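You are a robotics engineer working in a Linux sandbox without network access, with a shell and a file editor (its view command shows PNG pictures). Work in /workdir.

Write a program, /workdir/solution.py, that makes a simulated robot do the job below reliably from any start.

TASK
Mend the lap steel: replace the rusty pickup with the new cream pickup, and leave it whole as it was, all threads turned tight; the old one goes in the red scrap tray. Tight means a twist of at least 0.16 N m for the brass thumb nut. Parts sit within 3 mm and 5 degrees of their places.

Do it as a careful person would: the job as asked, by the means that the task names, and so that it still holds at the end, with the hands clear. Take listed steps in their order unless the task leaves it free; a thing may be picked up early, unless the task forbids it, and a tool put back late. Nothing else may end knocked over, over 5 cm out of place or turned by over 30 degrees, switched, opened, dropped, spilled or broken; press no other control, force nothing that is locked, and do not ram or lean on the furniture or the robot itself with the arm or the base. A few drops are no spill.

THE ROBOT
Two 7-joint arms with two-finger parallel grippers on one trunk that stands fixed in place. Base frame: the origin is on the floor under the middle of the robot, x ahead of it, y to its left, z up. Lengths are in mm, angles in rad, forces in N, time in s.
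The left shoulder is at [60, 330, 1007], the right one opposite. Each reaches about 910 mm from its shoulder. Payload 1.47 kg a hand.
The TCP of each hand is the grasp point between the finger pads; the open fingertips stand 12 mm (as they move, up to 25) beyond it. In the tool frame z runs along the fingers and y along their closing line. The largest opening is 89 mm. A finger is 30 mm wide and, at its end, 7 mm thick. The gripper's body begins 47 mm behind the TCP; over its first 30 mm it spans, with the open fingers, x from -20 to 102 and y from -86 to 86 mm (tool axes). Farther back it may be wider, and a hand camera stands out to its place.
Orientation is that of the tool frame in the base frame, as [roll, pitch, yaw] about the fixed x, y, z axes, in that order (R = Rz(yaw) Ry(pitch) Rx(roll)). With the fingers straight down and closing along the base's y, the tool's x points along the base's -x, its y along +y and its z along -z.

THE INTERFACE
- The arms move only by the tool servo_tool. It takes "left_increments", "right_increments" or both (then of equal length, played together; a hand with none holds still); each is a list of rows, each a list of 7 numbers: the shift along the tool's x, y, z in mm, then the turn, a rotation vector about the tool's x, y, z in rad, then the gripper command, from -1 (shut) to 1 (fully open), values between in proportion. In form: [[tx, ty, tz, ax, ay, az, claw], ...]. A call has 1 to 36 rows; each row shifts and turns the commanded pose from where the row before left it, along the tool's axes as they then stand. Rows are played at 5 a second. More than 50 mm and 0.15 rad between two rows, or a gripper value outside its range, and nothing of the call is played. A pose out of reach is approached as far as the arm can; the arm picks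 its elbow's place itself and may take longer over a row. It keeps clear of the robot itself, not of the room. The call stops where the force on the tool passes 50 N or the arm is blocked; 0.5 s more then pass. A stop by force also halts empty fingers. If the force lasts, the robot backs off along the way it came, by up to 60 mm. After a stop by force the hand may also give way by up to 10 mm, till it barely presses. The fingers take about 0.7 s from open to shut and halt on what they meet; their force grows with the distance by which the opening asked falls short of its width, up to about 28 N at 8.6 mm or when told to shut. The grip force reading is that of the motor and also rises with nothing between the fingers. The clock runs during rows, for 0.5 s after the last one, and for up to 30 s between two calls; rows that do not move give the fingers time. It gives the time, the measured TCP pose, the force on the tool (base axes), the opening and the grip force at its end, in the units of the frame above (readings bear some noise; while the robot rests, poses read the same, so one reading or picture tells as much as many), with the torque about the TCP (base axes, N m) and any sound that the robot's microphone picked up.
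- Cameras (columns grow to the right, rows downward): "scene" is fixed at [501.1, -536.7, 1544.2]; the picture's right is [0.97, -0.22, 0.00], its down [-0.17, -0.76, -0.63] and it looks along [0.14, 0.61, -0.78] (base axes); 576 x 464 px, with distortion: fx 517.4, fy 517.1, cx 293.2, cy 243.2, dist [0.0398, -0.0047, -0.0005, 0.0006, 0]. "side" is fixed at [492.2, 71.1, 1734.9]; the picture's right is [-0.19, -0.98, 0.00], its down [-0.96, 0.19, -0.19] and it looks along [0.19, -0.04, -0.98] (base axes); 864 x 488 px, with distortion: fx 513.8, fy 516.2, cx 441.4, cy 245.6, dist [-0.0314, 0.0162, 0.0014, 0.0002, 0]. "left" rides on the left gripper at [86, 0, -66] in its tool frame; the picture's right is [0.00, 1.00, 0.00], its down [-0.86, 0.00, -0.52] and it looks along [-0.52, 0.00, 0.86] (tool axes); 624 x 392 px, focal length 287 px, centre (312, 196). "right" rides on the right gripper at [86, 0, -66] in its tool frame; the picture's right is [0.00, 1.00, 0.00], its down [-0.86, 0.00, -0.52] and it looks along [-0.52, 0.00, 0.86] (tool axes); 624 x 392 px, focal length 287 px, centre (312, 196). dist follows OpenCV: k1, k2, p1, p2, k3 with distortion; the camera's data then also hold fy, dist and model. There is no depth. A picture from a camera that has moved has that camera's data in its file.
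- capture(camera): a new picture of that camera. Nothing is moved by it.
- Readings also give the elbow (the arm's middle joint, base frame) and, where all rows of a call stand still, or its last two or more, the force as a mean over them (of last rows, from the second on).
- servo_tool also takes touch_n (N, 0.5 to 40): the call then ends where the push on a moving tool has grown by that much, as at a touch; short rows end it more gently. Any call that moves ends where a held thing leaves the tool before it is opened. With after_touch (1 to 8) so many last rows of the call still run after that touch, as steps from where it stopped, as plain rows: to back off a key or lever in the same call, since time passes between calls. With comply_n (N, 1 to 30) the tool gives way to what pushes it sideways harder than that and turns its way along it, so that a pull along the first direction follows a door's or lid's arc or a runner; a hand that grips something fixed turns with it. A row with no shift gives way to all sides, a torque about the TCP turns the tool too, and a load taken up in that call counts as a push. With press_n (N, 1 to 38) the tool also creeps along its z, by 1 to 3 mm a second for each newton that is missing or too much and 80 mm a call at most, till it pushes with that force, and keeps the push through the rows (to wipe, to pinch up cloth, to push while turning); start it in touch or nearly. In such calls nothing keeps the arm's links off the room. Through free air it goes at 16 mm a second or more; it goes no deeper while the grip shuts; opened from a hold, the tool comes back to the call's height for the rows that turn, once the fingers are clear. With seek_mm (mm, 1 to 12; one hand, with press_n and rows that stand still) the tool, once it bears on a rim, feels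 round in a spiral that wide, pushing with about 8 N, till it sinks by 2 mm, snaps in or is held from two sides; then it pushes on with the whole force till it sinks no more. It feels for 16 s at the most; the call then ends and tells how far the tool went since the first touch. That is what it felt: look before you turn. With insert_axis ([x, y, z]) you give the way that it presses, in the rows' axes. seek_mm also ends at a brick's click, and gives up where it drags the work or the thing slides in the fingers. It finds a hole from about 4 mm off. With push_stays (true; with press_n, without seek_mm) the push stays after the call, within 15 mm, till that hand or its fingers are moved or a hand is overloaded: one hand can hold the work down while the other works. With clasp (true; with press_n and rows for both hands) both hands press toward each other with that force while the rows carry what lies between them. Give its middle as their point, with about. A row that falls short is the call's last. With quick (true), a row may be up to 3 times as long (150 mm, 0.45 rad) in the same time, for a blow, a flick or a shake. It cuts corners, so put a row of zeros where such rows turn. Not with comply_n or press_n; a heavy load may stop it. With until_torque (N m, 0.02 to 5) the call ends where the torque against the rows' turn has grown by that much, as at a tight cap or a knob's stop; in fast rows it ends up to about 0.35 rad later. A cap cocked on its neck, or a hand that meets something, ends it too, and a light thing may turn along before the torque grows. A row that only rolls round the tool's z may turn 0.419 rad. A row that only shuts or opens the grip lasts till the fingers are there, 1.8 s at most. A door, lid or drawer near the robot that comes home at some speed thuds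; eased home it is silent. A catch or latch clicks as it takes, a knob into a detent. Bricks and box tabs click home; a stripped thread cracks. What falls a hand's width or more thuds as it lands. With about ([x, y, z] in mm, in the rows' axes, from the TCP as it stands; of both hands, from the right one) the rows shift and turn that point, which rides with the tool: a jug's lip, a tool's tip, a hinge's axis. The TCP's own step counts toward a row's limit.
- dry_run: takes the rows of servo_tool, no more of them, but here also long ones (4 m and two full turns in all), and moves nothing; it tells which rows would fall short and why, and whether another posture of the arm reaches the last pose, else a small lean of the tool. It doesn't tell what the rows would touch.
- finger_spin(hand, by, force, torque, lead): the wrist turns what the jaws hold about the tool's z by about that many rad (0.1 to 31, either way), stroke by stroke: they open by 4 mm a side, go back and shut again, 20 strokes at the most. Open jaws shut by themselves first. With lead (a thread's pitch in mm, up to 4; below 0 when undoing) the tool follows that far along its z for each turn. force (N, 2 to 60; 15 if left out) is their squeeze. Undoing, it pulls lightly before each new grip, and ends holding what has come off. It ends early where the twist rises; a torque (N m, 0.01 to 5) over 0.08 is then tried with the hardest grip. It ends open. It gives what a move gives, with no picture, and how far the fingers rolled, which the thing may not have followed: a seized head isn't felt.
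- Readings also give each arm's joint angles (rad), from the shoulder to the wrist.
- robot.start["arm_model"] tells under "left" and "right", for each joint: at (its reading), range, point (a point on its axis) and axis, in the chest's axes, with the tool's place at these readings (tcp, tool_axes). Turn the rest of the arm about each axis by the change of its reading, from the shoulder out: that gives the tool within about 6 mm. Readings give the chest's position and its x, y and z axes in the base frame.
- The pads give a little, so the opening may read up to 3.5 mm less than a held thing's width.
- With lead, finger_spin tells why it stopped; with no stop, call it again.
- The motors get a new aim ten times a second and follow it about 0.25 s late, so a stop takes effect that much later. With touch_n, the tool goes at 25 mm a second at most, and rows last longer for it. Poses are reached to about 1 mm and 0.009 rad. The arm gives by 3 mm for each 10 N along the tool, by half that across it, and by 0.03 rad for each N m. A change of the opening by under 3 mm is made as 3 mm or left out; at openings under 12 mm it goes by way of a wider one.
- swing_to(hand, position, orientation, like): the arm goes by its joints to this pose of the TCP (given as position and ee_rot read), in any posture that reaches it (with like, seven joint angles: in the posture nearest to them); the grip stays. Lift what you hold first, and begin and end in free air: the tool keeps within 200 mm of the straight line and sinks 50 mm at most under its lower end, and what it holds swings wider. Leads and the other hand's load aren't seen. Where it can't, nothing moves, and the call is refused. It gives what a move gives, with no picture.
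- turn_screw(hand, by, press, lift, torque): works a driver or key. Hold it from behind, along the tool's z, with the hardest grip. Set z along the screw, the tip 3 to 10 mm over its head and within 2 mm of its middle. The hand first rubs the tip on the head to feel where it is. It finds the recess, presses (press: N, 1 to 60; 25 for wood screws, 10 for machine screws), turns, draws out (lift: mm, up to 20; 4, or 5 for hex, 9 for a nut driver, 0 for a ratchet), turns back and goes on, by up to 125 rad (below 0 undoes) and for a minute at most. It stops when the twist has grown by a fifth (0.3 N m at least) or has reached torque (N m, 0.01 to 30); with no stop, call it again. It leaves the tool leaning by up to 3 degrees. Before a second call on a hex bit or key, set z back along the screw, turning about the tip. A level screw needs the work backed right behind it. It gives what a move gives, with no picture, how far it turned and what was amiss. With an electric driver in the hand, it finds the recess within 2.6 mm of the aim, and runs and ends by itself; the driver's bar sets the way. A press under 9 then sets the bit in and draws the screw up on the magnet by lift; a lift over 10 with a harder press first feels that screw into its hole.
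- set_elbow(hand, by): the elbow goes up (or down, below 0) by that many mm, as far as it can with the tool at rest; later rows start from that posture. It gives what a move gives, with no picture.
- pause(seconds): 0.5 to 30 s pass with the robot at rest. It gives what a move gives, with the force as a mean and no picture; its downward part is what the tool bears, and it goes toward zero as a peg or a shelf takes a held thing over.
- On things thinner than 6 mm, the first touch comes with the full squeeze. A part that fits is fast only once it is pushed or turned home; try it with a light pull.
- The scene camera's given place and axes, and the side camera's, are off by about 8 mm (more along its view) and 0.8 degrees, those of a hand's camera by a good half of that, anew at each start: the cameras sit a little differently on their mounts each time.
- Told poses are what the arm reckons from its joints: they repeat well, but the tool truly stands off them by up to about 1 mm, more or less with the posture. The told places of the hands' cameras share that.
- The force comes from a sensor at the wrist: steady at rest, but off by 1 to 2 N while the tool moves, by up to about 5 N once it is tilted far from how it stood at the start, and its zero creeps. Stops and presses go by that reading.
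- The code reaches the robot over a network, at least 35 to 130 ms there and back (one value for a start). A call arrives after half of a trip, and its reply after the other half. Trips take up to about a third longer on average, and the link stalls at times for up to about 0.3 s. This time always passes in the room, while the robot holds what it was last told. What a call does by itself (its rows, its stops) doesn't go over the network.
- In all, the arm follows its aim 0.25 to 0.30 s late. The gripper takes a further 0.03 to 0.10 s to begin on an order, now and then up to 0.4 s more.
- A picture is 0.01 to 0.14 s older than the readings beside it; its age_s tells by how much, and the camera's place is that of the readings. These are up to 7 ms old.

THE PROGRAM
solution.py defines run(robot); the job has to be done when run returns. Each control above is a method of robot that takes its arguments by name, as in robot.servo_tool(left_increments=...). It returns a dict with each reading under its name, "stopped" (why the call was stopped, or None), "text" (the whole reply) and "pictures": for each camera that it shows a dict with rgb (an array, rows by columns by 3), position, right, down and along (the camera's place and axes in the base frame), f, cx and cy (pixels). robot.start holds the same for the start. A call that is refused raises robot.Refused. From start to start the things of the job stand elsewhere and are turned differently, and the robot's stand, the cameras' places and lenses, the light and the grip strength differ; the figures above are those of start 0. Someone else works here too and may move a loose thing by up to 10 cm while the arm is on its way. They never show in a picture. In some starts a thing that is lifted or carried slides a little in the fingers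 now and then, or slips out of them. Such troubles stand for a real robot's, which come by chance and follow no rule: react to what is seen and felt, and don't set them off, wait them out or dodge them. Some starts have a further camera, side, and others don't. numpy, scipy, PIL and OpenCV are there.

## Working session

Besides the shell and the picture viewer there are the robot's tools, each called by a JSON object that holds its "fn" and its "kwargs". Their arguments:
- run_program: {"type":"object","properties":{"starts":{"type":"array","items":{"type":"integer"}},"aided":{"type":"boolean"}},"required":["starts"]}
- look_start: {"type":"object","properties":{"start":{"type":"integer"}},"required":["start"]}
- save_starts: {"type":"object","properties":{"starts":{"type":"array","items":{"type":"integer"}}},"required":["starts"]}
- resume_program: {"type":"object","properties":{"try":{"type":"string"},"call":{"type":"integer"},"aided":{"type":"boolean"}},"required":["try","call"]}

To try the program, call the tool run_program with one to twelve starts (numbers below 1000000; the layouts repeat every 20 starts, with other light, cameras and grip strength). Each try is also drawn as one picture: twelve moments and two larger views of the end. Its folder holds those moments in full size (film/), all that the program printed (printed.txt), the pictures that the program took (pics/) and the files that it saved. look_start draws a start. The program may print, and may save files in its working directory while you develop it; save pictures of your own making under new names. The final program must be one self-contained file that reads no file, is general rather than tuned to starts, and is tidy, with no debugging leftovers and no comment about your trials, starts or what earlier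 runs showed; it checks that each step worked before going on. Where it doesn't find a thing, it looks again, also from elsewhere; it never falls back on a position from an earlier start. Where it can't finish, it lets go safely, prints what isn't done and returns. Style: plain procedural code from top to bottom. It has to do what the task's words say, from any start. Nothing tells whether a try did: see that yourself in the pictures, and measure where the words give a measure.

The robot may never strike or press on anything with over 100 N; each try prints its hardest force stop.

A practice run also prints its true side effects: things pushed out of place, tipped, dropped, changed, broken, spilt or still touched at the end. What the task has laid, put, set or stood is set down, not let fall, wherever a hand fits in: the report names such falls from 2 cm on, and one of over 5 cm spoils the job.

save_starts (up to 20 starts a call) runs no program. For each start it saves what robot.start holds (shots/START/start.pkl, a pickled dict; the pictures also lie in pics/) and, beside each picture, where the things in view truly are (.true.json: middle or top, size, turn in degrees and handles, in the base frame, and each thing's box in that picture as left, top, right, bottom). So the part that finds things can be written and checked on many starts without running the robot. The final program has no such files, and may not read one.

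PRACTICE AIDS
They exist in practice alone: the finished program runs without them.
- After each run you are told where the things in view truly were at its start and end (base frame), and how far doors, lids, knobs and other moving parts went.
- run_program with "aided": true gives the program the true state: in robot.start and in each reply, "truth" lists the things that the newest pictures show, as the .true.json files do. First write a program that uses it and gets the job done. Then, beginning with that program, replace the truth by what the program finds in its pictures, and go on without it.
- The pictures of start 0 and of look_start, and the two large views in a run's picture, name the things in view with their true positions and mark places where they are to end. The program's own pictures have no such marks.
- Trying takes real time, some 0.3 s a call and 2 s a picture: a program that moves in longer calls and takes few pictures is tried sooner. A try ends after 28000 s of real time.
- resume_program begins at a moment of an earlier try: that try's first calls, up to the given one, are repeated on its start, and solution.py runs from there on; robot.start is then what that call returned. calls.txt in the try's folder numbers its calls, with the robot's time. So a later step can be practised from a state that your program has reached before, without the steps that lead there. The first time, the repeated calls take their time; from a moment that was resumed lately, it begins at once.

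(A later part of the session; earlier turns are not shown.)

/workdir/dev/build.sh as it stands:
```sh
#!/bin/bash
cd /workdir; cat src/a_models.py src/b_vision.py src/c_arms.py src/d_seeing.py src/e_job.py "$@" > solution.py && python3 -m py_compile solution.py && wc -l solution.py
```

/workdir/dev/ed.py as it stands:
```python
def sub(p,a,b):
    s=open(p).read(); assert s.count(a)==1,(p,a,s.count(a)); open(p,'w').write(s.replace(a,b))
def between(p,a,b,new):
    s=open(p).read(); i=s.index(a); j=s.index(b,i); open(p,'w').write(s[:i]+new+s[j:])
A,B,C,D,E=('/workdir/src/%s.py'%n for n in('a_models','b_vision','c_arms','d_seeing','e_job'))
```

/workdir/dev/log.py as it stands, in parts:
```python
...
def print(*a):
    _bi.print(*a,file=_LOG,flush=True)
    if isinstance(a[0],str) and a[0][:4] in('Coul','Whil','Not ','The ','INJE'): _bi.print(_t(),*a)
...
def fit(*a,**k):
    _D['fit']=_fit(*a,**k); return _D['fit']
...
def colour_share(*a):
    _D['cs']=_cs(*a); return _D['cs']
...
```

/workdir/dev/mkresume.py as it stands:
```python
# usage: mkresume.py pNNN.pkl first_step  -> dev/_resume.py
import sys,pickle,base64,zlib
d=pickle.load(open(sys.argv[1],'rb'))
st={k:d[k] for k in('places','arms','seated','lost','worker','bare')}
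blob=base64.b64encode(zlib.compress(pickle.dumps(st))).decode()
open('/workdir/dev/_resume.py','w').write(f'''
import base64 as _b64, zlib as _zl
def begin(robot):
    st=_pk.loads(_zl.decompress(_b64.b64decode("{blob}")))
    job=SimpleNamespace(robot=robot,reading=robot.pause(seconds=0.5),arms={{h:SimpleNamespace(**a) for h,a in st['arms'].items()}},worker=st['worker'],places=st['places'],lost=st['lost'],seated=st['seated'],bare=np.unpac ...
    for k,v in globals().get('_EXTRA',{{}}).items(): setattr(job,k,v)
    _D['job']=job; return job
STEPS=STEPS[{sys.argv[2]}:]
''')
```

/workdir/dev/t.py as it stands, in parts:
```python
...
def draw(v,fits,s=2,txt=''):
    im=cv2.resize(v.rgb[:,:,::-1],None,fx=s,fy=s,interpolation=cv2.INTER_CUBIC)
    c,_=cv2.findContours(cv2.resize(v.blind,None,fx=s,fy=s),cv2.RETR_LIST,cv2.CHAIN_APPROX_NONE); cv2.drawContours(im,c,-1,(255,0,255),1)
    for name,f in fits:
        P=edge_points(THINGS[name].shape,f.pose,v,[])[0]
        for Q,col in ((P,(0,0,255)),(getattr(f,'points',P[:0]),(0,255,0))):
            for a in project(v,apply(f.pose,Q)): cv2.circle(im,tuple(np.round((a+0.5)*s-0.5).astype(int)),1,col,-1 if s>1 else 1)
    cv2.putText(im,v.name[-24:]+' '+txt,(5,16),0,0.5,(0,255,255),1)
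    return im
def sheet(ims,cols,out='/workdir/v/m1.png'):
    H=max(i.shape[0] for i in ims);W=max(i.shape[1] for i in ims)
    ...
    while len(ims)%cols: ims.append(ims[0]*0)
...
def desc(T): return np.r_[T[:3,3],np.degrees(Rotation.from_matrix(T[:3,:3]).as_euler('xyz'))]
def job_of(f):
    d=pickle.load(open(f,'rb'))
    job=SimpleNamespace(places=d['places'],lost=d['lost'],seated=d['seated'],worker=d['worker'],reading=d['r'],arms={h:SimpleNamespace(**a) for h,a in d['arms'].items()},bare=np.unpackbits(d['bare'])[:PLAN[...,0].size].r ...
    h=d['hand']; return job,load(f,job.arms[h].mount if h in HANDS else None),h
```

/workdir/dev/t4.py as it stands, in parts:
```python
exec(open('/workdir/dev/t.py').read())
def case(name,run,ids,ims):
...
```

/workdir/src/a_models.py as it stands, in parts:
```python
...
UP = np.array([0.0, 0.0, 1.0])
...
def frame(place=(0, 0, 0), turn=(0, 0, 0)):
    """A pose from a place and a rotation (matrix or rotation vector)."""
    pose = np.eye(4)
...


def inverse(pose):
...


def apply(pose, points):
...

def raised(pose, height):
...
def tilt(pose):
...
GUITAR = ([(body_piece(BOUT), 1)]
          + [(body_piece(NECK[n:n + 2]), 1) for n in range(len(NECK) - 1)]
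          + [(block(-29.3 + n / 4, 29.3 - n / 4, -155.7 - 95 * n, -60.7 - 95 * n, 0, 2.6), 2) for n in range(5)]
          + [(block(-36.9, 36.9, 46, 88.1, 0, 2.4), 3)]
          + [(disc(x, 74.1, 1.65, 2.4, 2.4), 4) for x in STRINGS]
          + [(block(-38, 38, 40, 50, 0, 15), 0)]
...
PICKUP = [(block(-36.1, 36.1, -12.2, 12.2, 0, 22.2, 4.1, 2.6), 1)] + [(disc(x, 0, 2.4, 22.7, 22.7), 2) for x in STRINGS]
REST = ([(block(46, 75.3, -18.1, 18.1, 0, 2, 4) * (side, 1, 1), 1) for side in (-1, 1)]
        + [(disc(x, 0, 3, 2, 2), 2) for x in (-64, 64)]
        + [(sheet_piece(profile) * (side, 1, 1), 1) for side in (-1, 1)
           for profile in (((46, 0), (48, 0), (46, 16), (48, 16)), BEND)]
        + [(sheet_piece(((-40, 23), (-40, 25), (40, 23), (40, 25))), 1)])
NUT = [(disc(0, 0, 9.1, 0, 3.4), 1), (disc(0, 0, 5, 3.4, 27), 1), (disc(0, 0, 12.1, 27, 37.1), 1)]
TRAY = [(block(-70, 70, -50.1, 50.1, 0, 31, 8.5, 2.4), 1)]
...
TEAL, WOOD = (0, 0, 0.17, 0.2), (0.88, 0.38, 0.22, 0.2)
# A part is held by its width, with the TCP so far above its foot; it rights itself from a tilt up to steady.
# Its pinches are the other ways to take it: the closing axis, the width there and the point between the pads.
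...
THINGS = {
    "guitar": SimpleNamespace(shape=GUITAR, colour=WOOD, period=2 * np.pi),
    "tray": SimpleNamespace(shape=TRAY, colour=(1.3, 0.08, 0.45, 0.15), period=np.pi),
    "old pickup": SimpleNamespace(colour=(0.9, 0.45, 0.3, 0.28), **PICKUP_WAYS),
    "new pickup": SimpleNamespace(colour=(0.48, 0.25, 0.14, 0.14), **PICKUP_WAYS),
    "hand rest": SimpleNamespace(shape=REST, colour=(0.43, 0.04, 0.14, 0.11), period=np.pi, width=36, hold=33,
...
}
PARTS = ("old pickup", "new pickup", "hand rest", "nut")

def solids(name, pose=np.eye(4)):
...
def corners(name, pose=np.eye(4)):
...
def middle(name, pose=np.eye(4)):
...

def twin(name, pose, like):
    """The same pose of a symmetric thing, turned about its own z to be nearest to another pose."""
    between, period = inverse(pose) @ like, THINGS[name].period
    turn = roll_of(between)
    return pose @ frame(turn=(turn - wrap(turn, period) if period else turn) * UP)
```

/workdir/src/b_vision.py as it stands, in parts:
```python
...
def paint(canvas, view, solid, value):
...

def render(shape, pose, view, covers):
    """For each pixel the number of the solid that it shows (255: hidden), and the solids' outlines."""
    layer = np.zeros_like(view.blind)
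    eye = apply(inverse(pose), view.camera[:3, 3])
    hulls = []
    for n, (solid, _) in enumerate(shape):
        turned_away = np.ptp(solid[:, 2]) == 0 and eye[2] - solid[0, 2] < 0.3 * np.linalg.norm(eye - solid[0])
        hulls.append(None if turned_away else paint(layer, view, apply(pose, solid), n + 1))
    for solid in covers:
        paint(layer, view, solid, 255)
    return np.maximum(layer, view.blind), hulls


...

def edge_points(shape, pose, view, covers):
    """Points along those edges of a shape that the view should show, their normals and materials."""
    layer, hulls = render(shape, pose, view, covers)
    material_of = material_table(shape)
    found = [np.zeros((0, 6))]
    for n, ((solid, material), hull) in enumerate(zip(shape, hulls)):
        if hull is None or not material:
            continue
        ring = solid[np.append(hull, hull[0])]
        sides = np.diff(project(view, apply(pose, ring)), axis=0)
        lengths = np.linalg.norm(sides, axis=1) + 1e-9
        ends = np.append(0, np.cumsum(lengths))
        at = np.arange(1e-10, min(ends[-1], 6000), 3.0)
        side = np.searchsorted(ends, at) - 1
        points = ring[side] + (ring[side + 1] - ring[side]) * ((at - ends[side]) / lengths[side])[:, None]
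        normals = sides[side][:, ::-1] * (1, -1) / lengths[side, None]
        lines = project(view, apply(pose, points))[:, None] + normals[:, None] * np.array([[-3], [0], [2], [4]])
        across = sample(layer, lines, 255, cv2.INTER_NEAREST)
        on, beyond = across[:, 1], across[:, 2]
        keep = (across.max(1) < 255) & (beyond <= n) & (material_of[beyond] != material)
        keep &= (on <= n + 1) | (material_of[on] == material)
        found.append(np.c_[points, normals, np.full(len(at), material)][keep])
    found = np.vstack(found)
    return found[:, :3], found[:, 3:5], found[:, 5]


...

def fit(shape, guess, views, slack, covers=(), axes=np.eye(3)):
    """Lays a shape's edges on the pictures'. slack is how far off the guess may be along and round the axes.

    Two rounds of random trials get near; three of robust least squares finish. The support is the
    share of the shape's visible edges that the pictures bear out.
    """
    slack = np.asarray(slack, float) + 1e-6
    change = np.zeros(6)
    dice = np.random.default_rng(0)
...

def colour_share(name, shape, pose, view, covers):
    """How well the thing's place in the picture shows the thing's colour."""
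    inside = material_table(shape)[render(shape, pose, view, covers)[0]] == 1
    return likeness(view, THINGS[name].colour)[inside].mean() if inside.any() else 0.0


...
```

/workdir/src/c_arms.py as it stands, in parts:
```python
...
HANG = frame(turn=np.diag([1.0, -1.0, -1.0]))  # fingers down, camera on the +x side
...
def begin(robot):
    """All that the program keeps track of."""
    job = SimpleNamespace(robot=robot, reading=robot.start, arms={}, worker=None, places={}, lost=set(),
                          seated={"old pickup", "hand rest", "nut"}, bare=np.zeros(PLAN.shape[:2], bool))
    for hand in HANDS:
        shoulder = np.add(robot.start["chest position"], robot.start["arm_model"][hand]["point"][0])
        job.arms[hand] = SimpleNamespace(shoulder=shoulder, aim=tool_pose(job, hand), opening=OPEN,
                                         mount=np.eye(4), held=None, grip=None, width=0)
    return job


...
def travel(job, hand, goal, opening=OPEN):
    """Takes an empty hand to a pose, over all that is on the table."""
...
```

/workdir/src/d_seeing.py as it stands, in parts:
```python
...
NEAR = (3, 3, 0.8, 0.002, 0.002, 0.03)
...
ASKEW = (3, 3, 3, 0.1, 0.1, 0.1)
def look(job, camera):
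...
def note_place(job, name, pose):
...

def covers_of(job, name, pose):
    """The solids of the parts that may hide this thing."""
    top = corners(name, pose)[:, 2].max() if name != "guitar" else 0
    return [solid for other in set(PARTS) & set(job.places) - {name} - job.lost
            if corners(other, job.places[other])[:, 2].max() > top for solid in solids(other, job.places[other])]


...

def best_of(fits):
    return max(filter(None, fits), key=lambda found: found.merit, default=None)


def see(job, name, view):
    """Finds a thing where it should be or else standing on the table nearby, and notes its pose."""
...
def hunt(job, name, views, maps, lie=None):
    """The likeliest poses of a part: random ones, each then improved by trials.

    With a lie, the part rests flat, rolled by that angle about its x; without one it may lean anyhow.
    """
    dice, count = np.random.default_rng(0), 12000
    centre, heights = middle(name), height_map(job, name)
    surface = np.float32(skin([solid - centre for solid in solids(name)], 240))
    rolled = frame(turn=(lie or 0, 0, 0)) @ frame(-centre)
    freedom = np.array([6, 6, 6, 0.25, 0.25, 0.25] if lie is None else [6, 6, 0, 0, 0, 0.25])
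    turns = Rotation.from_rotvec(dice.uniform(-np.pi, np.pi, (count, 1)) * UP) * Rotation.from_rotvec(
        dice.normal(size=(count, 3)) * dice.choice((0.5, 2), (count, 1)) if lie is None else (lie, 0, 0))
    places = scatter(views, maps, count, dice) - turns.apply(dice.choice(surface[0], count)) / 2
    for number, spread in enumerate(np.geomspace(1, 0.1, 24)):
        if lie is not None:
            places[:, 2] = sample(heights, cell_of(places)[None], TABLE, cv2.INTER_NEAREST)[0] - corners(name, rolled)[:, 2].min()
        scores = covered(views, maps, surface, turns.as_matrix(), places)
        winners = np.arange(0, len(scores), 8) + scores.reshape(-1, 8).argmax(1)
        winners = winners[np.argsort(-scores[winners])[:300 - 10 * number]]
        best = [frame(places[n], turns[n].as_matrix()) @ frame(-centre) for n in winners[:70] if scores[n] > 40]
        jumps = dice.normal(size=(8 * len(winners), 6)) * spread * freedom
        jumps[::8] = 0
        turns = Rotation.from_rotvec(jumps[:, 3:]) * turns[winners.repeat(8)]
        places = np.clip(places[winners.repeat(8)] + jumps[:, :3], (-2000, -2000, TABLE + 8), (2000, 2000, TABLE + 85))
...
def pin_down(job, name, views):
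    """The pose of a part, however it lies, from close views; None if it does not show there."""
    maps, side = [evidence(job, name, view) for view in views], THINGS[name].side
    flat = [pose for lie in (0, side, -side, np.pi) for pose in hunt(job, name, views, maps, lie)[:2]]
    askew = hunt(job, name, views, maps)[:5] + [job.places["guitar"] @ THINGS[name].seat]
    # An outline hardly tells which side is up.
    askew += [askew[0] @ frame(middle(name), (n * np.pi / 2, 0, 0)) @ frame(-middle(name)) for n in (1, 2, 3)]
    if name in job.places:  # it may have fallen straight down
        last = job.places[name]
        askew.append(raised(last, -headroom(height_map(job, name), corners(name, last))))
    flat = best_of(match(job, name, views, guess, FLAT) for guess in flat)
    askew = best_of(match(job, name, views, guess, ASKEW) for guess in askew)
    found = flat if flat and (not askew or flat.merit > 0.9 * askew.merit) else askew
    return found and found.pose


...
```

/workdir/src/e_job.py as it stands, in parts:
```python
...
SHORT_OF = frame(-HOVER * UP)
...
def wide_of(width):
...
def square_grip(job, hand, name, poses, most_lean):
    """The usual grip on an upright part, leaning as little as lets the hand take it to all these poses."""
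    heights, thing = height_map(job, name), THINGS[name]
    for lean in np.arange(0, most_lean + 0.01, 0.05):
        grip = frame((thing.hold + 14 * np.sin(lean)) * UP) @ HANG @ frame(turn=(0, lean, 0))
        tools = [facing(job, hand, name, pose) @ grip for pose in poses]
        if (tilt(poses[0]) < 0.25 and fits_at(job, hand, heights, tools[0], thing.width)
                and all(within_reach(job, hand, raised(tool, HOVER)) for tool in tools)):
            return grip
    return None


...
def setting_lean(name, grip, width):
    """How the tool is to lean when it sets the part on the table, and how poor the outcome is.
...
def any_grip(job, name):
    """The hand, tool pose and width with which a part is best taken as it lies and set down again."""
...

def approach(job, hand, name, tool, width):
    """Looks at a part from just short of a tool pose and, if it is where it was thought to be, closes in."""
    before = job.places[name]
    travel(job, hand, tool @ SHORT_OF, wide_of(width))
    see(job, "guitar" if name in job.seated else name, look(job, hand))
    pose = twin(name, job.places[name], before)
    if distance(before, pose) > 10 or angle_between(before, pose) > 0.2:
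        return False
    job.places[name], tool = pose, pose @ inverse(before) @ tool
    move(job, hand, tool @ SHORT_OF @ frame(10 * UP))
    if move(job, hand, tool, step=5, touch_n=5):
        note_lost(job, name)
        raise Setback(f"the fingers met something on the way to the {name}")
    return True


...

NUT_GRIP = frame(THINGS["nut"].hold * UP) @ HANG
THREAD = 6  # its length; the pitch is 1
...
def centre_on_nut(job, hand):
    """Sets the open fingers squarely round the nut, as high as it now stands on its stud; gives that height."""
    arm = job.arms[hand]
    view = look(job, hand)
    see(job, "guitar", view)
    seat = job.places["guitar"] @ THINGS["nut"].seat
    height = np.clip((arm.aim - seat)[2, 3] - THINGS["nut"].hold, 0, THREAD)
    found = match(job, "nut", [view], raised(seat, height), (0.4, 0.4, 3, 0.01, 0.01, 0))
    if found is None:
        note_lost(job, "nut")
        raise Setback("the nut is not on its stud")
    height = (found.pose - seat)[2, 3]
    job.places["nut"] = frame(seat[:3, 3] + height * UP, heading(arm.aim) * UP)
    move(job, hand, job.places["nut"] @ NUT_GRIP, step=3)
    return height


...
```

View /workdir/v/m1.png

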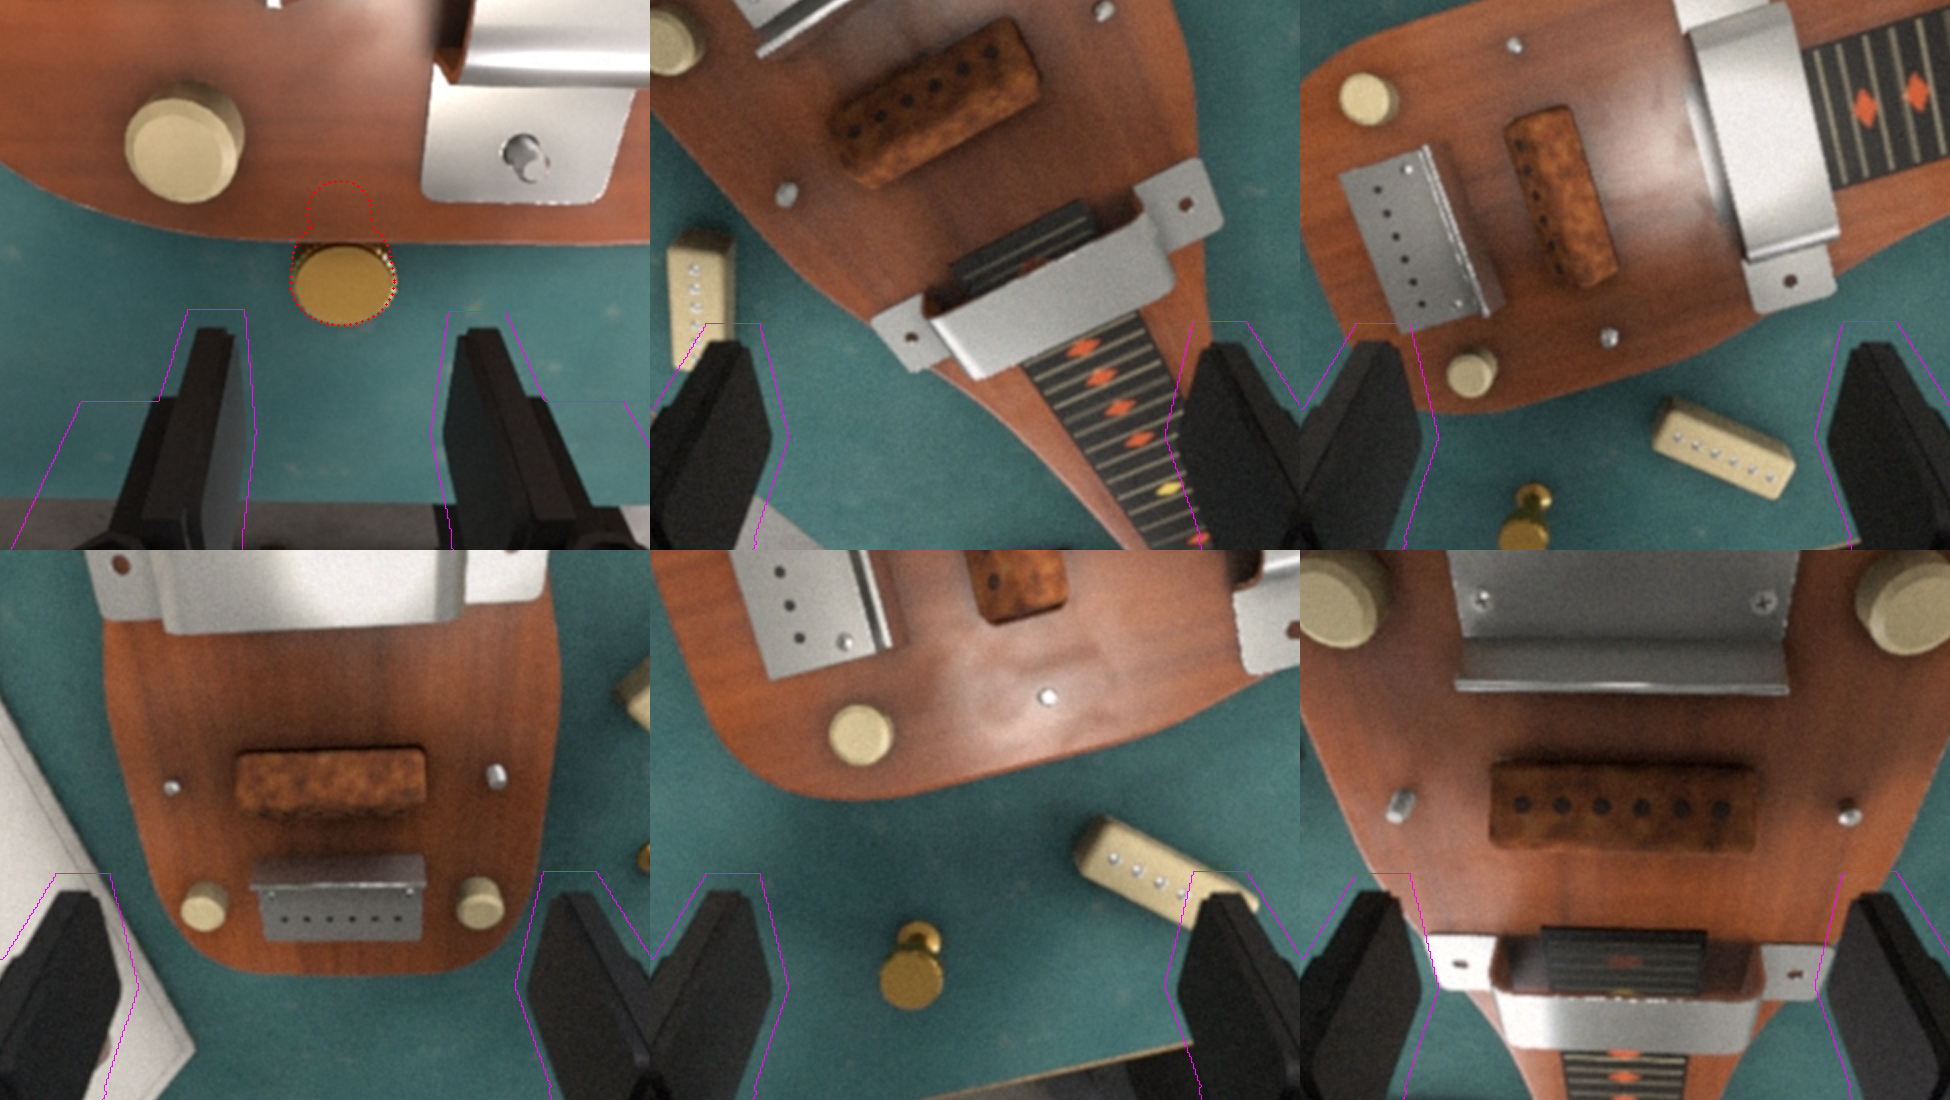

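```bash
cd /workdir && grep -E 'INJECT|Could|PINNED|ANYGRIP|LOOK|LOWER|SQUARE' -A0 runs/023_start41/log.txt | grep -v '^--' | cut -c1-200 | awk '/^ *[0-9]/{t=$1} t>=300 && t<=760'; grep -B4 'not where it was' runs/023_start41/log.txt | cut -c1-200
```

```text
  300 LOOK 18 left approach
Could not yet put the old pickup in the tray: the old pickup slipped from the fingers.
  321 LOOK 19 left look_at
  324 LOOK 20 left look_at
  328 LOOK 21 left look_at
  328 PINNED old pickup (array([736.1,  99.7, 783. ]), np.float64(0.0)) ([735.0, 99.0, 783.0], 0)
  328 SQUARE right old pickup None
  328 SQUARE left old pickup None
  328 ANYGRIP old pickup [736.2  99.6 771.6  -0.2  -0.1  -0.1] left [716.1  99.8 808.3 179.8   0.   -0.1] 24 0.2s
  340 LOOK 22 left approach
  354 LOOK 23 left put_on_table
  360 LOWER old pickup gap -1.3 aside [-0.1 -0.3]
  364 LOOK 24 left release
  364 SQUARE right old pickup [  0.    0.   36.5 180.    0.    0. ]
  364 SQUARE left old pickup None
  374 LOOK 25 right approach
  374 SQUARE right old pickup [  0.    0.   36.5 180.    0.    0. ]
  374 SQUARE left old pickup None
  378 LOOK 26 right approach
  378 SQUARE right old pickup [  0.    0.   36.5 180.    0.    0. ]
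  378 SQUARE left old pickup None
  382 LOOK 27 right approach
  397 LOOK 28 right put_into
  403 LOWER old pickup gap -1.7 aside [ 1.2 -0.1]
  406 LOOK 29 right release
  406 SQUARE left new pickup [  0.    0.   37.2 180.   -2.9   0. ]
  406 SQUARE right new pickup None
  420 LOOK 30 left approach
Could not yet fit the new pickup: the new pickup slipped from the fingers.
  440 LOOK 31 right look_at
  443 LOOK 32 right look_at
  447 LOOK 33 right look_at
  447 PINNED new pickup (array([ 577.2, -167. ,  751.6]), np.float64(0.0)) ([578.0, -167.0, 751.0], 0)
  447 SQUARE left new pickup [  0.    0.   37.9 180.   -5.7   0. ]
  447 SQUARE right new pickup None
  466 LOOK 34 left approach
INJECT new pickup [591.  -41.2 780.7  -0.    1.6 -49.2]
Could not yet fit the new pickup: the new pickup slipped from the fingers.
  487 LOOK 35 right look_at
  491 LOOK 36 right look_at
  494 LOOK 37 right look_at
  494 PINNED new pickup (array([600.3, -14.2, 753.7]), np.float64(90.0)) ([601.0, -14.0, 752.0], 90)
  494 SQUARE left new pickup None
  494 SQUARE right new pickup None
  494 ANYGRIP new pickup [605.9  -4.3 753.6  89.7  -0.  -29.1] left [ 594.2  -25.2  768.9 -180.    25.8 -119.1] 72 0.2s
  513 LOOK 38 left approach
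Could not yet fit the new pickup: the new pickup is not where it was.
  524 LOOK 39 right look_at
  528 LOOK 40 right look_at
  532 LOOK 41 right look_at
  532 PINNED new pickup (array([600.7, -14.4, 752.3]), np.float64(90.0)) ([601.0, -14.0, 752.0], 90)
  532 SQUARE left new pickup None
  532 SQUARE right new pickup None
  532 ANYGRIP new pickup [606.3  -4.5 752.3  90.   -0.1 -29.2] left [ 594.6  -25.4  767.5 -179.9   25.8 -119.1] 72 0.2s
  551 LOOK 42 left approach
Could not yet fit the new pickup: the new pickup is not where it was.
  561 LOOK 43 right look_at
  565 LOOK 44 right look_at
  569 LOOK 45 right look_at
  569 PINNED new pickup (array([601. , -13.9, 752.6]), np.float64(90.0)) ([601.0, -14.0, 752.0], 90)
  569 SQUARE left new pickup None
  569 SQUARE right new pickup None
  569 ANYGRIP new pickup [595.5 -23.9 752.7 -90.2  -0.  -29.1] right [604.3  -8.1 765.8 180.    8.6  60.9] 72 0.2s
  583 LOOK 46 right approach
  596 LOOK 47 right put_on_table
  602 LOWER new pickup gap -0.3 aside [-0.1  0.2]
  606 LOOK 48 right release
  606 SQUARE left new pickup [  0.    0.   37.2 180.   -2.9   0. ]
  606 SQUARE right new pickup None
  619 LOOK 49 left approach
Could not yet fit the new pickup: the new pickup slipped from the fingers.
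  647 LOOK 50 left look_at
  650 LOOK 51 left look_at
  653 LOOK 52 left look_at
  653 PINNED new pickup (array([711.2,  89. , 793.4]), np.float64(0.0)) ([710.0, 89.0, 793.0], 0)
  653 SQUARE left new pickup [  0.    0.   37.2 180.   -2.9   0. ]
  653 SQUARE right new pickup None
  667 LOOK 53 left approach
  676 LOOK 54 left put_into
  682 LOWER new pickup gap 0.1 aside [ 0.6 -0.6]
  686 LOOK 55 left release
  686 SQUARE left hand rest [  0.    0.   35.8 180.  -11.5   0. ]
  686 SQUARE right hand rest None
  690 LOOK 56 left approach
INJECT hand rest [736.3  72.6 799.9  -0.1  -0.1  -0.4]
Could not yet put the hand rest back: the hand rest slipped from the fingers.
  712 LOOK 57 left look_at
  715 LOOK 58 left look_at
  718 LOOK 59 left look_at
  718 PINNED hand rest (array([737. ,  72.1, 794.6]), np.float64(0.0)) ([736.0, 72.0, 794.0], 0)
  718 SQUARE left hand rest None
  718 SQUARE right hand rest None
  718 ANYGRIP hand rest [737.   72.1 782.1  -0.2  -0.   -0.2] left [706.9  72.3 820.3 179.8   0.   -0.2] 36 0.1s
  729 LOOK 60 left approach
  741 LOOK 61 left put_on_table
  748 LOWER hand rest gap -1.4 aside [ 0.6 -0.2]
  751 LOOK 62 left release
  751 SQUARE left hand rest [  0.    0.   33.7 180.   -2.9   0. ]
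  751 SQUARE right hand rest None
  754 LOOK 63 left approach
  506 HOME right 12.2s [592.2, -19.8, 897.0] [0.478, 0.557, 0.065, 1.482, -0.035, 1.105, 1.375] -> [-0.335, 0.187, -0.01, 1.696, -0.003, 1.255, -0.339]
  513 LOOK 38 left approach
       NO  new pickup [607.5  -4.2 752.8  89.7  -0.  -29.7] moved 1.8 sup 0.67 merit 61 marks 0.00 col -1.00 | true [601.0, -14.0, 740.0] -119.0 90
       NO  new pickup [591.6  19.  742.    0.    0.   64. ] moved 23.3 sup 0.27 merit -53 marks 0.07 col -1.00 | true [601.0, -14.0, 740.0] -119.0 90
Could not yet fit the new pickup: the new pickup is not where it was.
--
  545 HOME right 12.3s [599.1, -11.6, 858.8] [0.557, 0.632, -0.03, 1.471, 0.017, 1.038, 1.347] -> [-0.319, 0.185, -0.033, 1.698, 0.009, 1.255, -0.36]
  551 LOOK 42 left approach
       NO  new pickup [607.4  -3.7 752.5  90.   -0.1 -29.8] moved 1.5 sup 0.67 merit 61 marks 0.00 col -1.00 | true [601.0, -14.0, 740.0] -119.0 90
       NO  new pickup [590.4  19.6 741.8   0.    0.   65.9] moved 23.6 sup 0.26 merit -57 marks 0.05 col -1.00 | true [601.0, -14.0, 740.0] -119.0 90
Could not yet fit the new pickup: the new pickup is not where it was.
```

```bash
cd /workdir && cp -r src /tmp/src_before && python3 - <<'E'
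import sys; sys.path.insert(0,'dev')
from ed import *
s=open(B).read()
s=s.replace('def render(shape, pose, view, covers):','def render(shape, pose, view):')
s=s.replace('''    for solid in covers:
        paint(layer, view, solid, 255)
''','')
s=s.replace('def edge_points(shape, pose, view, covers):','def edge_points(shape, pose, view):')
s=s.replace('render(shape, pose, view, covers)','render(shape, pose, view)')
s=s.replace('def fit(shape, guess, views, slack, covers=(), axes=np.eye(3)):','def fit(shape, guess, views, slack, axes):')
s=s.replace('edge_points(shape, pose, view, covers)','edge_points(shape, pose, view)')
s=s.replace('def colour_share(name, shape, pose, view, covers):','def colour_share(name, shape, pose, view):')
assert 'covers' not in s
open(B,'w').write(s)
between(D,'def covers_of(','def best_of(','''def unhidden(job, name, pose, view):
    """The view made blind wherever something else may stand in front of a thing."""
    blind, top = view.blind.copy(), corners(name, pose)[:, 2].max() if name != "guitar" else 0
    for other in set(job.places) - {name} - job.lost:
        place = job.places[other]
        centre, eye = apply(inverse(place), (middle(name, pose), view.camera[:3, 3]))
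        taller = other in PARTS and corners(other, place)[:, 2].max() > top
        for solid in solids(other):
            nearest = np.clip(centre, solid.min(0), solid.max(0))
            if taller or (name in PARTS and other not in PARTS and (eye - nearest) @ (nearest - centre) > 0):
                paint(blind, view, apply(place, solid), 255)
    return SimpleNamespace(**{**vars(view), "blind": blind})


def proud_of_pocket(job, pose):
    """A pickup's shape, less what the pocket hides of it."""
    mouth = inverse(job.places["guitar"]) @ pose
    if np.linalg.norm(middle("old pickup", mouth)) > 12:
        return PICKUP
    return [(apply(inverse(mouth), np.maximum(apply(mouth, solid), (-np.inf, -np.inf, 0))), material)
            if material == 1 else (solid, material) for solid, material in PICKUP]


def match(job, name, views, guess, slack, axes=np.eye(3)):
    """Fits a thing near a guess; gives the fit if its edges and its colour are there, and a pickup's poles."""
    is_pickup = THINGS[name].shape is PICKUP
    shape = proud_of_pocket(job, guess) if is_pickup else THINGS[name].shape
    views = [unhidden(job, name, guess, view) for view in views]
    found = fit(shape, guess, views, slack, axes)
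    if found.support < 0.6 or (is_pickup and len(found.marks) > 10 and found.marks.mean() < 0.45):
        return None
    return found if np.mean([colour_share(name, shape, found.pose, view) for view in views]) > 0.3 else None


''')
between(D,'''    askew = hunt(job, name, views, maps)[:5]''','''    if name in job.places:  # it may''','''    askew = hunt(job, name, views, maps)[:5] + [job.places["guitar"] @ THINGS[name].seat]
    askew += [rolled(name, askew[0], n * np.pi / 2) for n in (1, 2, 3)]  # an outline hardly tells which side is up
    if THINGS[name].shape is PICKUP:  # it may lie in the pocket on any side, or wedged on an edge
        sunk = job.places["guitar"] @ THINGS[name].seat
        askew += [raised(rolled(name, sunk, n * np.pi / 4), 5 * (n % 2)) for n in range(1, 8)]
''')
sub(A,'def twin(','''def rolled(name, pose, angle):
    """The pose turned about the thing's own x, through its middle."""
    return pose @ frame(middle(name), (angle, 0, 0)) @ frame(-middle(name))


def twin(''')
sub(D,'''    rolled = frame(turn=(lie or 0, 0, 0)) @ frame(-centre)
''','''    depth = centre[2] - corners(name, rolled(name, np.eye(4), lie or 0))[:, 2].min()
''')
sub(D,''' - corners(name, rolled)[:, 2].min()''',''' + depth''')
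sub(C,'lost=set(),\n','lost=set(), doubted=set(),\n')
between(E,'def approach(','    pose = twin(name, job.places[name], before)','''def approach(job, hand, name, tool, width):
    """Looks at a part from just short of a tool pose and, if it is where it was thought to be, closes in."""
    before = job.places[name]
    travel(job, hand, tool @ SHORT_OF, wide_of(width))
    try:
        see(job, "guitar" if name in job.seated else name, look(job, hand))
    except Setback:
        if name not in job.doubted:
            job.doubted.add(name)
            raise
        note_place(job, name, before)  # it shows badly from here, but a search has just made sure of it
    job.doubted.discard(name)
''')
s=open('dev/t.py').read()
s=s.replace("f.pose,v,[])","f.pose,v)").replace("lost=d['lost'],","lost=d['lost'],doubted=set(),")
open('dev/t.py','w').write(s)
s=open('dev/mkresume.py').read().replace("lost=st['lost'],","lost=st['lost'],doubted=set(),"); open('dev/mkresume.py','w').write(s)
E
cat dev/t4.py; cat > /tmp/a.py <<'E'
exec(open('dev/t.py').read())
job,v,h=job_of('runs/023_start16/p031.pkl')
f=match(job,'nut',[v],job.places['nut'],NEAR); print(f and (desc(f.pose),f.support))
ims=[draw(unhidden(job,'nut',job.places['nut'],v),[('nut',f)] if f else [],2)[150:700,300:950]]
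for run,ns,name in (('023_start28',(20,21,22),'old pickup'),('023_start28',(24,25,26),'old pickup'),('023_start28',(28,29,30),'old pickup'),('023_start41',(19,20,21),'old pickup')):
    L=[job_of('runs/%s/p%03d.pkl'%(run,n)) for n in ns]; job=L[-1][0]; vs=[l[1] for l in L]
    t=time.time(); p=pin_down(job,name,vs); print(run,p is not None and (middle(name,p),np.degrees(tilt(p)),desc(p)),time.time()-t)
    if p is not None:
        f=match(job,name,vs,p,ASKEW); print(f and (f.support,f.merit,f.marks.mean()))
        ims.append(draw(vs[1],[(name,SimpleNamespace(pose=p))],2)[150:700,300:950])
        job.places[name]=p; r=any_grip(job,name); print(r[0],desc(r[1]),r[2],setting_lean(name,inverse(p)@r[1],r[2]))
sheet(ims,3)
E
python3 /tmp/a.py
```

```text
exec(open('/workdir/dev/t.py').read())
def case(name,run,ids,ims):
    V=[]
    for i in ids:
        job,v,h=job_of(f'/workdir/runs/{run}/p{i:03}.pkl'); V.append(v)
    job.lost.add(name)
    t=time.time(); P=pin_down(job,name,V); t=time.time()-t
    tr=[x for v in V for x in pickle.load(open(v.name,'rb'))['truth'] or [] if NAMES.get(x['name'])==name]
    print(name,run,ids,'%.1fs'%t,'true',tr and (tr[-1]['centre'],tr[-1]['yaw'],tr[-1]['tilt']),P is not None and (middle(name,P),desc(P)[3:],np.degrees(tilt(P)).round()))
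    for v in V[:2]:
        e=evidence(job,name,v); ims+=[draw(v,[(name,SimpleNamespace(pose=P))] if P is not None else [],1),cv2.cvtColor(np.uint8((e+1)*127),cv2.COLOR_GRAY2BGR)]
if __name__=='__main__':
    ims=[]
    for c in (('nut','021_start13',(29,30,31)),('nut','021_start13',(35,36,37)),('nut','020_start3',(36,37,38)),('nut','020_start3',(42,43,44)),('old pickup','017_start6',(41,19)),('hand rest','017_start3',(16,15))): case(*c,ims)
    sheet([cv2.resize(i,None,fx=.6,fy=.6) for i in ims],4)
(array([635.03, 233.38, 740.11,   0.07,  -0.15,  79.23]), np.float64(0.8205128205128205))
023_start28 (array([736.18, 151.75, 788.15]), np.float64(46.17995708667134), array([736.11, 143.56, 780.29, -46.18,  -0.34,  -0.78])) 8.207814693450928
(np.float64(0.8100890207715133), np.int64(209), np.float64(0.9230769230769231))
left [736.1  154.38 806.97 179.65   8.59  89.17] 72 (np.float64(0.6500000000000009), np.float64(0.13597524503180375))
023_start28 (array([735.41, 151.73, 787.92]), np.float64(46.25710826887201), array([735.34, 143.53, 780.08, -46.25,  -0.55,  -1.02])) 7.546434640884399
(np.float64(0.6893424036281179), np.int64(167), np.float64(0.8990825688073395))
left [735.28 154.36 806.75 179.45   8.59  88.9 ] 72 (np.float64(0.6500000000000009), np.float64(0.1372950502487277))
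023_start28 (array([736.07, 152.27, 788.1 ]), np.float64(46.33639787965671), array([736.  , 144.06, 780.26, -46.33,  -0.5 ,  -0.91])) 7.37372088432312
(np.float64(0.7417582417582418), np.int64(176), np.float64(0.8928571428571429))
left [735.94 154.9  806.92 179.5    8.59  89.01] 72 (np.float64(0.6500000000000009), np.float64(0.13868700811876666))
023_start41 (array([736.16,  99.66, 782.95]), np.float64(0.26080056207718705), array([736.16,  99.61, 771.6 ,  -0.26,  -0.04,  -0.1 ])) 7.743081331253052
(np.float64(0.8505154639175257), np.int64(272), np.float64(1.0))
left [716.16  99.81 808.24 179.74   0.    -0.1 ] 24 (np.float64(3.3306690738754696e-16), np.float64(0.0007732807936954508))
```

View /workdir/v/m1.png

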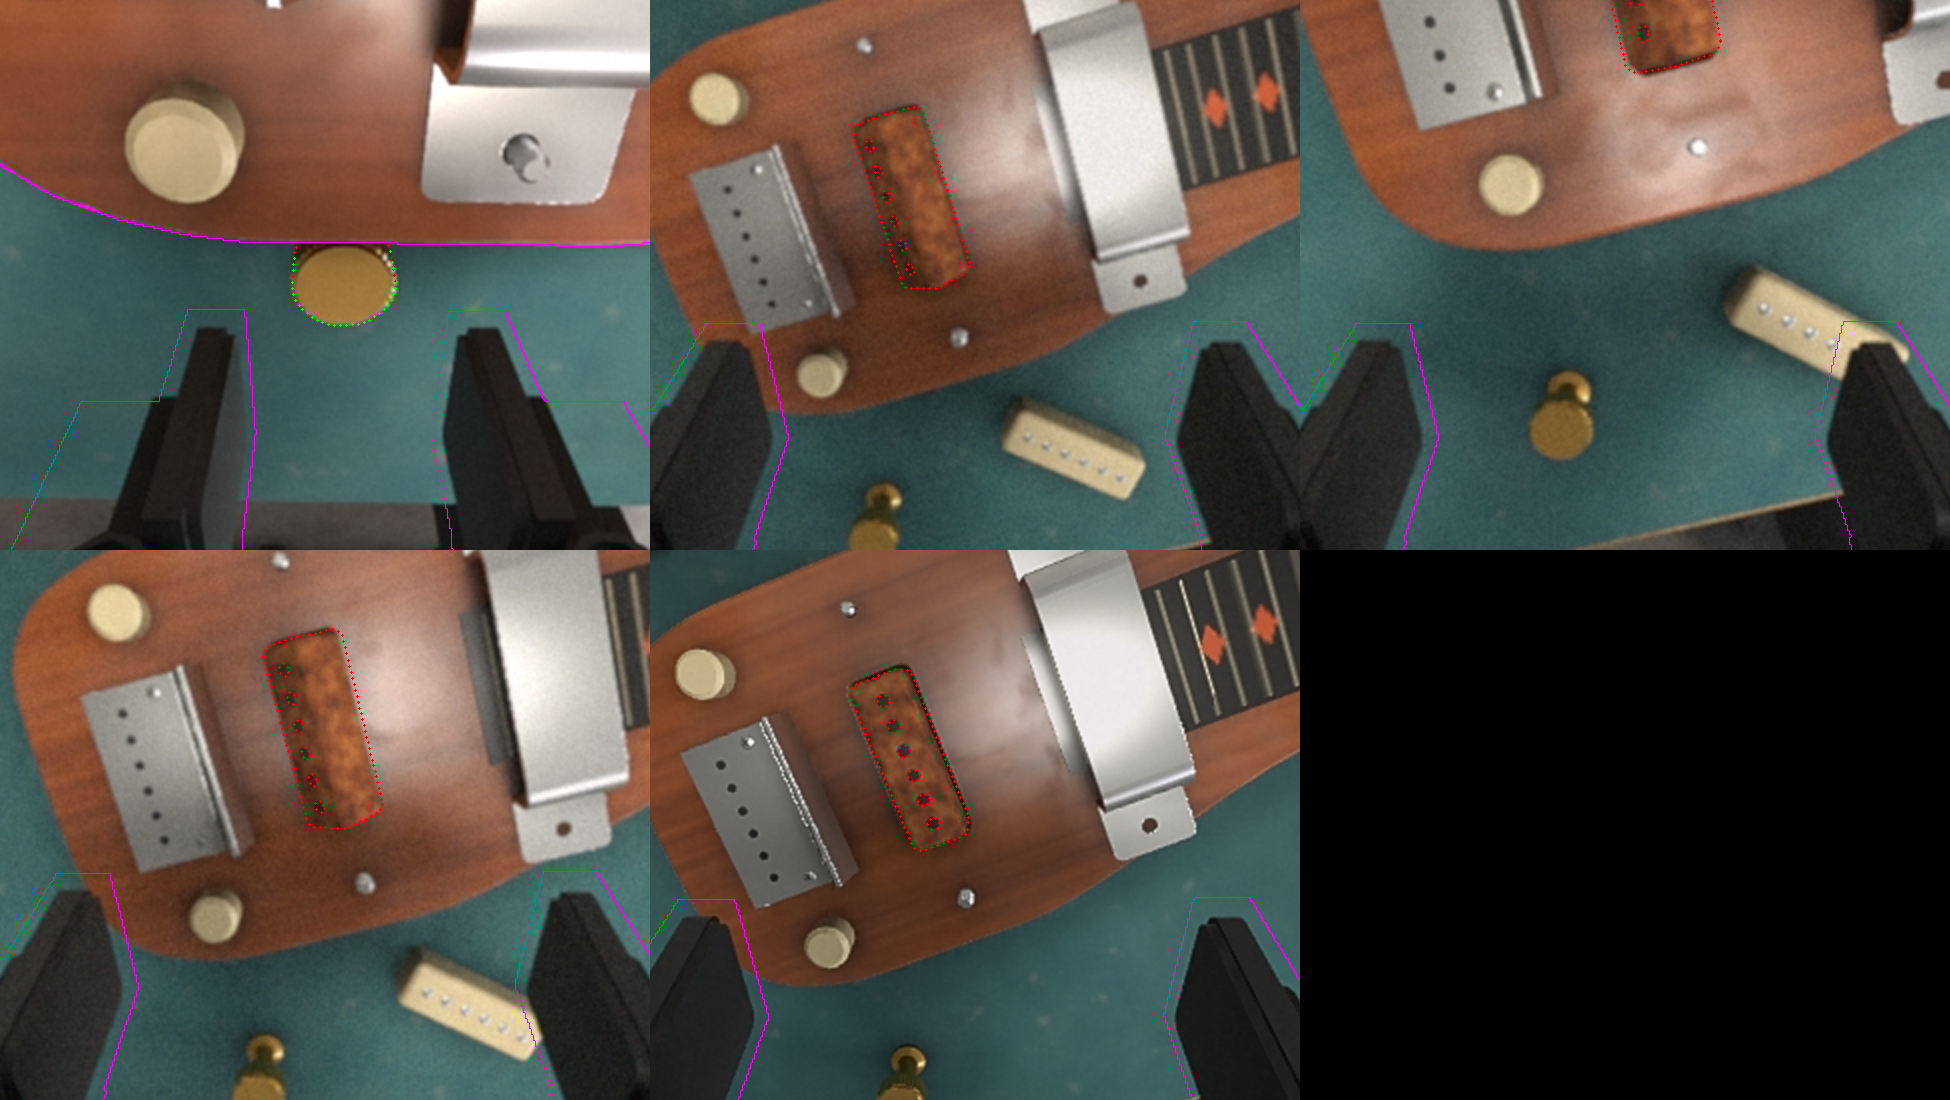

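```bash
cd /workdir && python3 - <<'E'
import sys; sys.path.insert(0,'dev')
from ed import *
between(A,'# A part is held by its width','PARTS = (','''# A part is held by its width, with the TCP at one of its holds above its foot. It rights itself from a tilt up
# to steady; on its side it lies rolled by side. Its pinches are the other ways to take it: the closing axis, the
# width there and the point between the pads.
PICKUP_WAYS = dict(shape=PICKUP, period=np.pi, width=24, holds=[36.5], seat=frame((0, 0, -10)),
                   steady=0.45, side=np.pi / 2,
                   pinches=[((1, 0, 0), 72, (0, 0, 11))]
                   + [(axis, width, (x, 0, 11)) for axis, width in (((0, 1, 0), 24), (UP, 22)) for x in (-20, 0, 20)])
THINGS = {
    "guitar": SimpleNamespace(shape=GUITAR, colour=WOOD, period=2 * np.pi),
    "tray": SimpleNamespace(shape=TRAY, colour=(1.3, 0.08, 0.45, 0.15), period=np.pi),
    "old pickup": SimpleNamespace(colour=(0.9, 0.45, 0.3, 0.28), **PICKUP_WAYS),
    "new pickup": SimpleNamespace(colour=(0.48, 0.25, 0.14, 0.14), **PICKUP_WAYS),
    "hand rest": SimpleNamespace(shape=REST, colour=(0.43, 0.04, 0.14, 0.11), period=np.pi, width=36, holds=[33, 39],
                                 seat=frame(), steady=0.2, side=np.pi / 2,
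                                 pinches=[((0, 1, 0), 36, (x, 0, 21)) for x in (-30, 0, 30)]),
    "nut": SimpleNamespace(shape=NUT, colour=(0.62, 0.7, 0.28, 0.3), period=0, width=24, holds=[49.5],
                           seat=frame((-64, 0, 2)), steady=0.08, side=1.47,
                           pinches=[(UP, 37, (0, 0, 18.5))]
                           + [((np.cos(a), np.sin(a), 0), 24, (0, 0, 31)) for a in np.arange(16) * np.pi / 16]),
}
''')
sub(E,'''    for lean in np.arange(0, most_lean + 0.01, 0.05):
        grip = frame((thing.hold + 14''','''    for hold, lean in product(thing.holds, np.arange(0, most_lean + 0.01, 0.05)):
        grip = frame((hold + 14''')
sub(E,'NUT_GRIP = frame(THINGS["nut"].hold * UP) @ HANG','NUT_GRIP = raised(HANG, THINGS["nut"].holds[0])')
sub(E,'(arm.aim - seat)[2, 3] - THINGS["nut"].hold, 0, THREAD)','(arm.aim - seat @ NUT_GRIP)[2, 3], 0, THREAD)')
sub(D,'def proud_of_pocket(job, pose):','def proud_of_pocket(job, name, pose):')
sub(D,'middle("old pickup", mouth)','middle(name, mouth)')
sub(D,'proud_of_pocket(job, guess)','proud_of_pocket(job, name, guess)')
E
dev/build.sh dev/log.py dev/inject.py
```

```text
1536 solution.py
```

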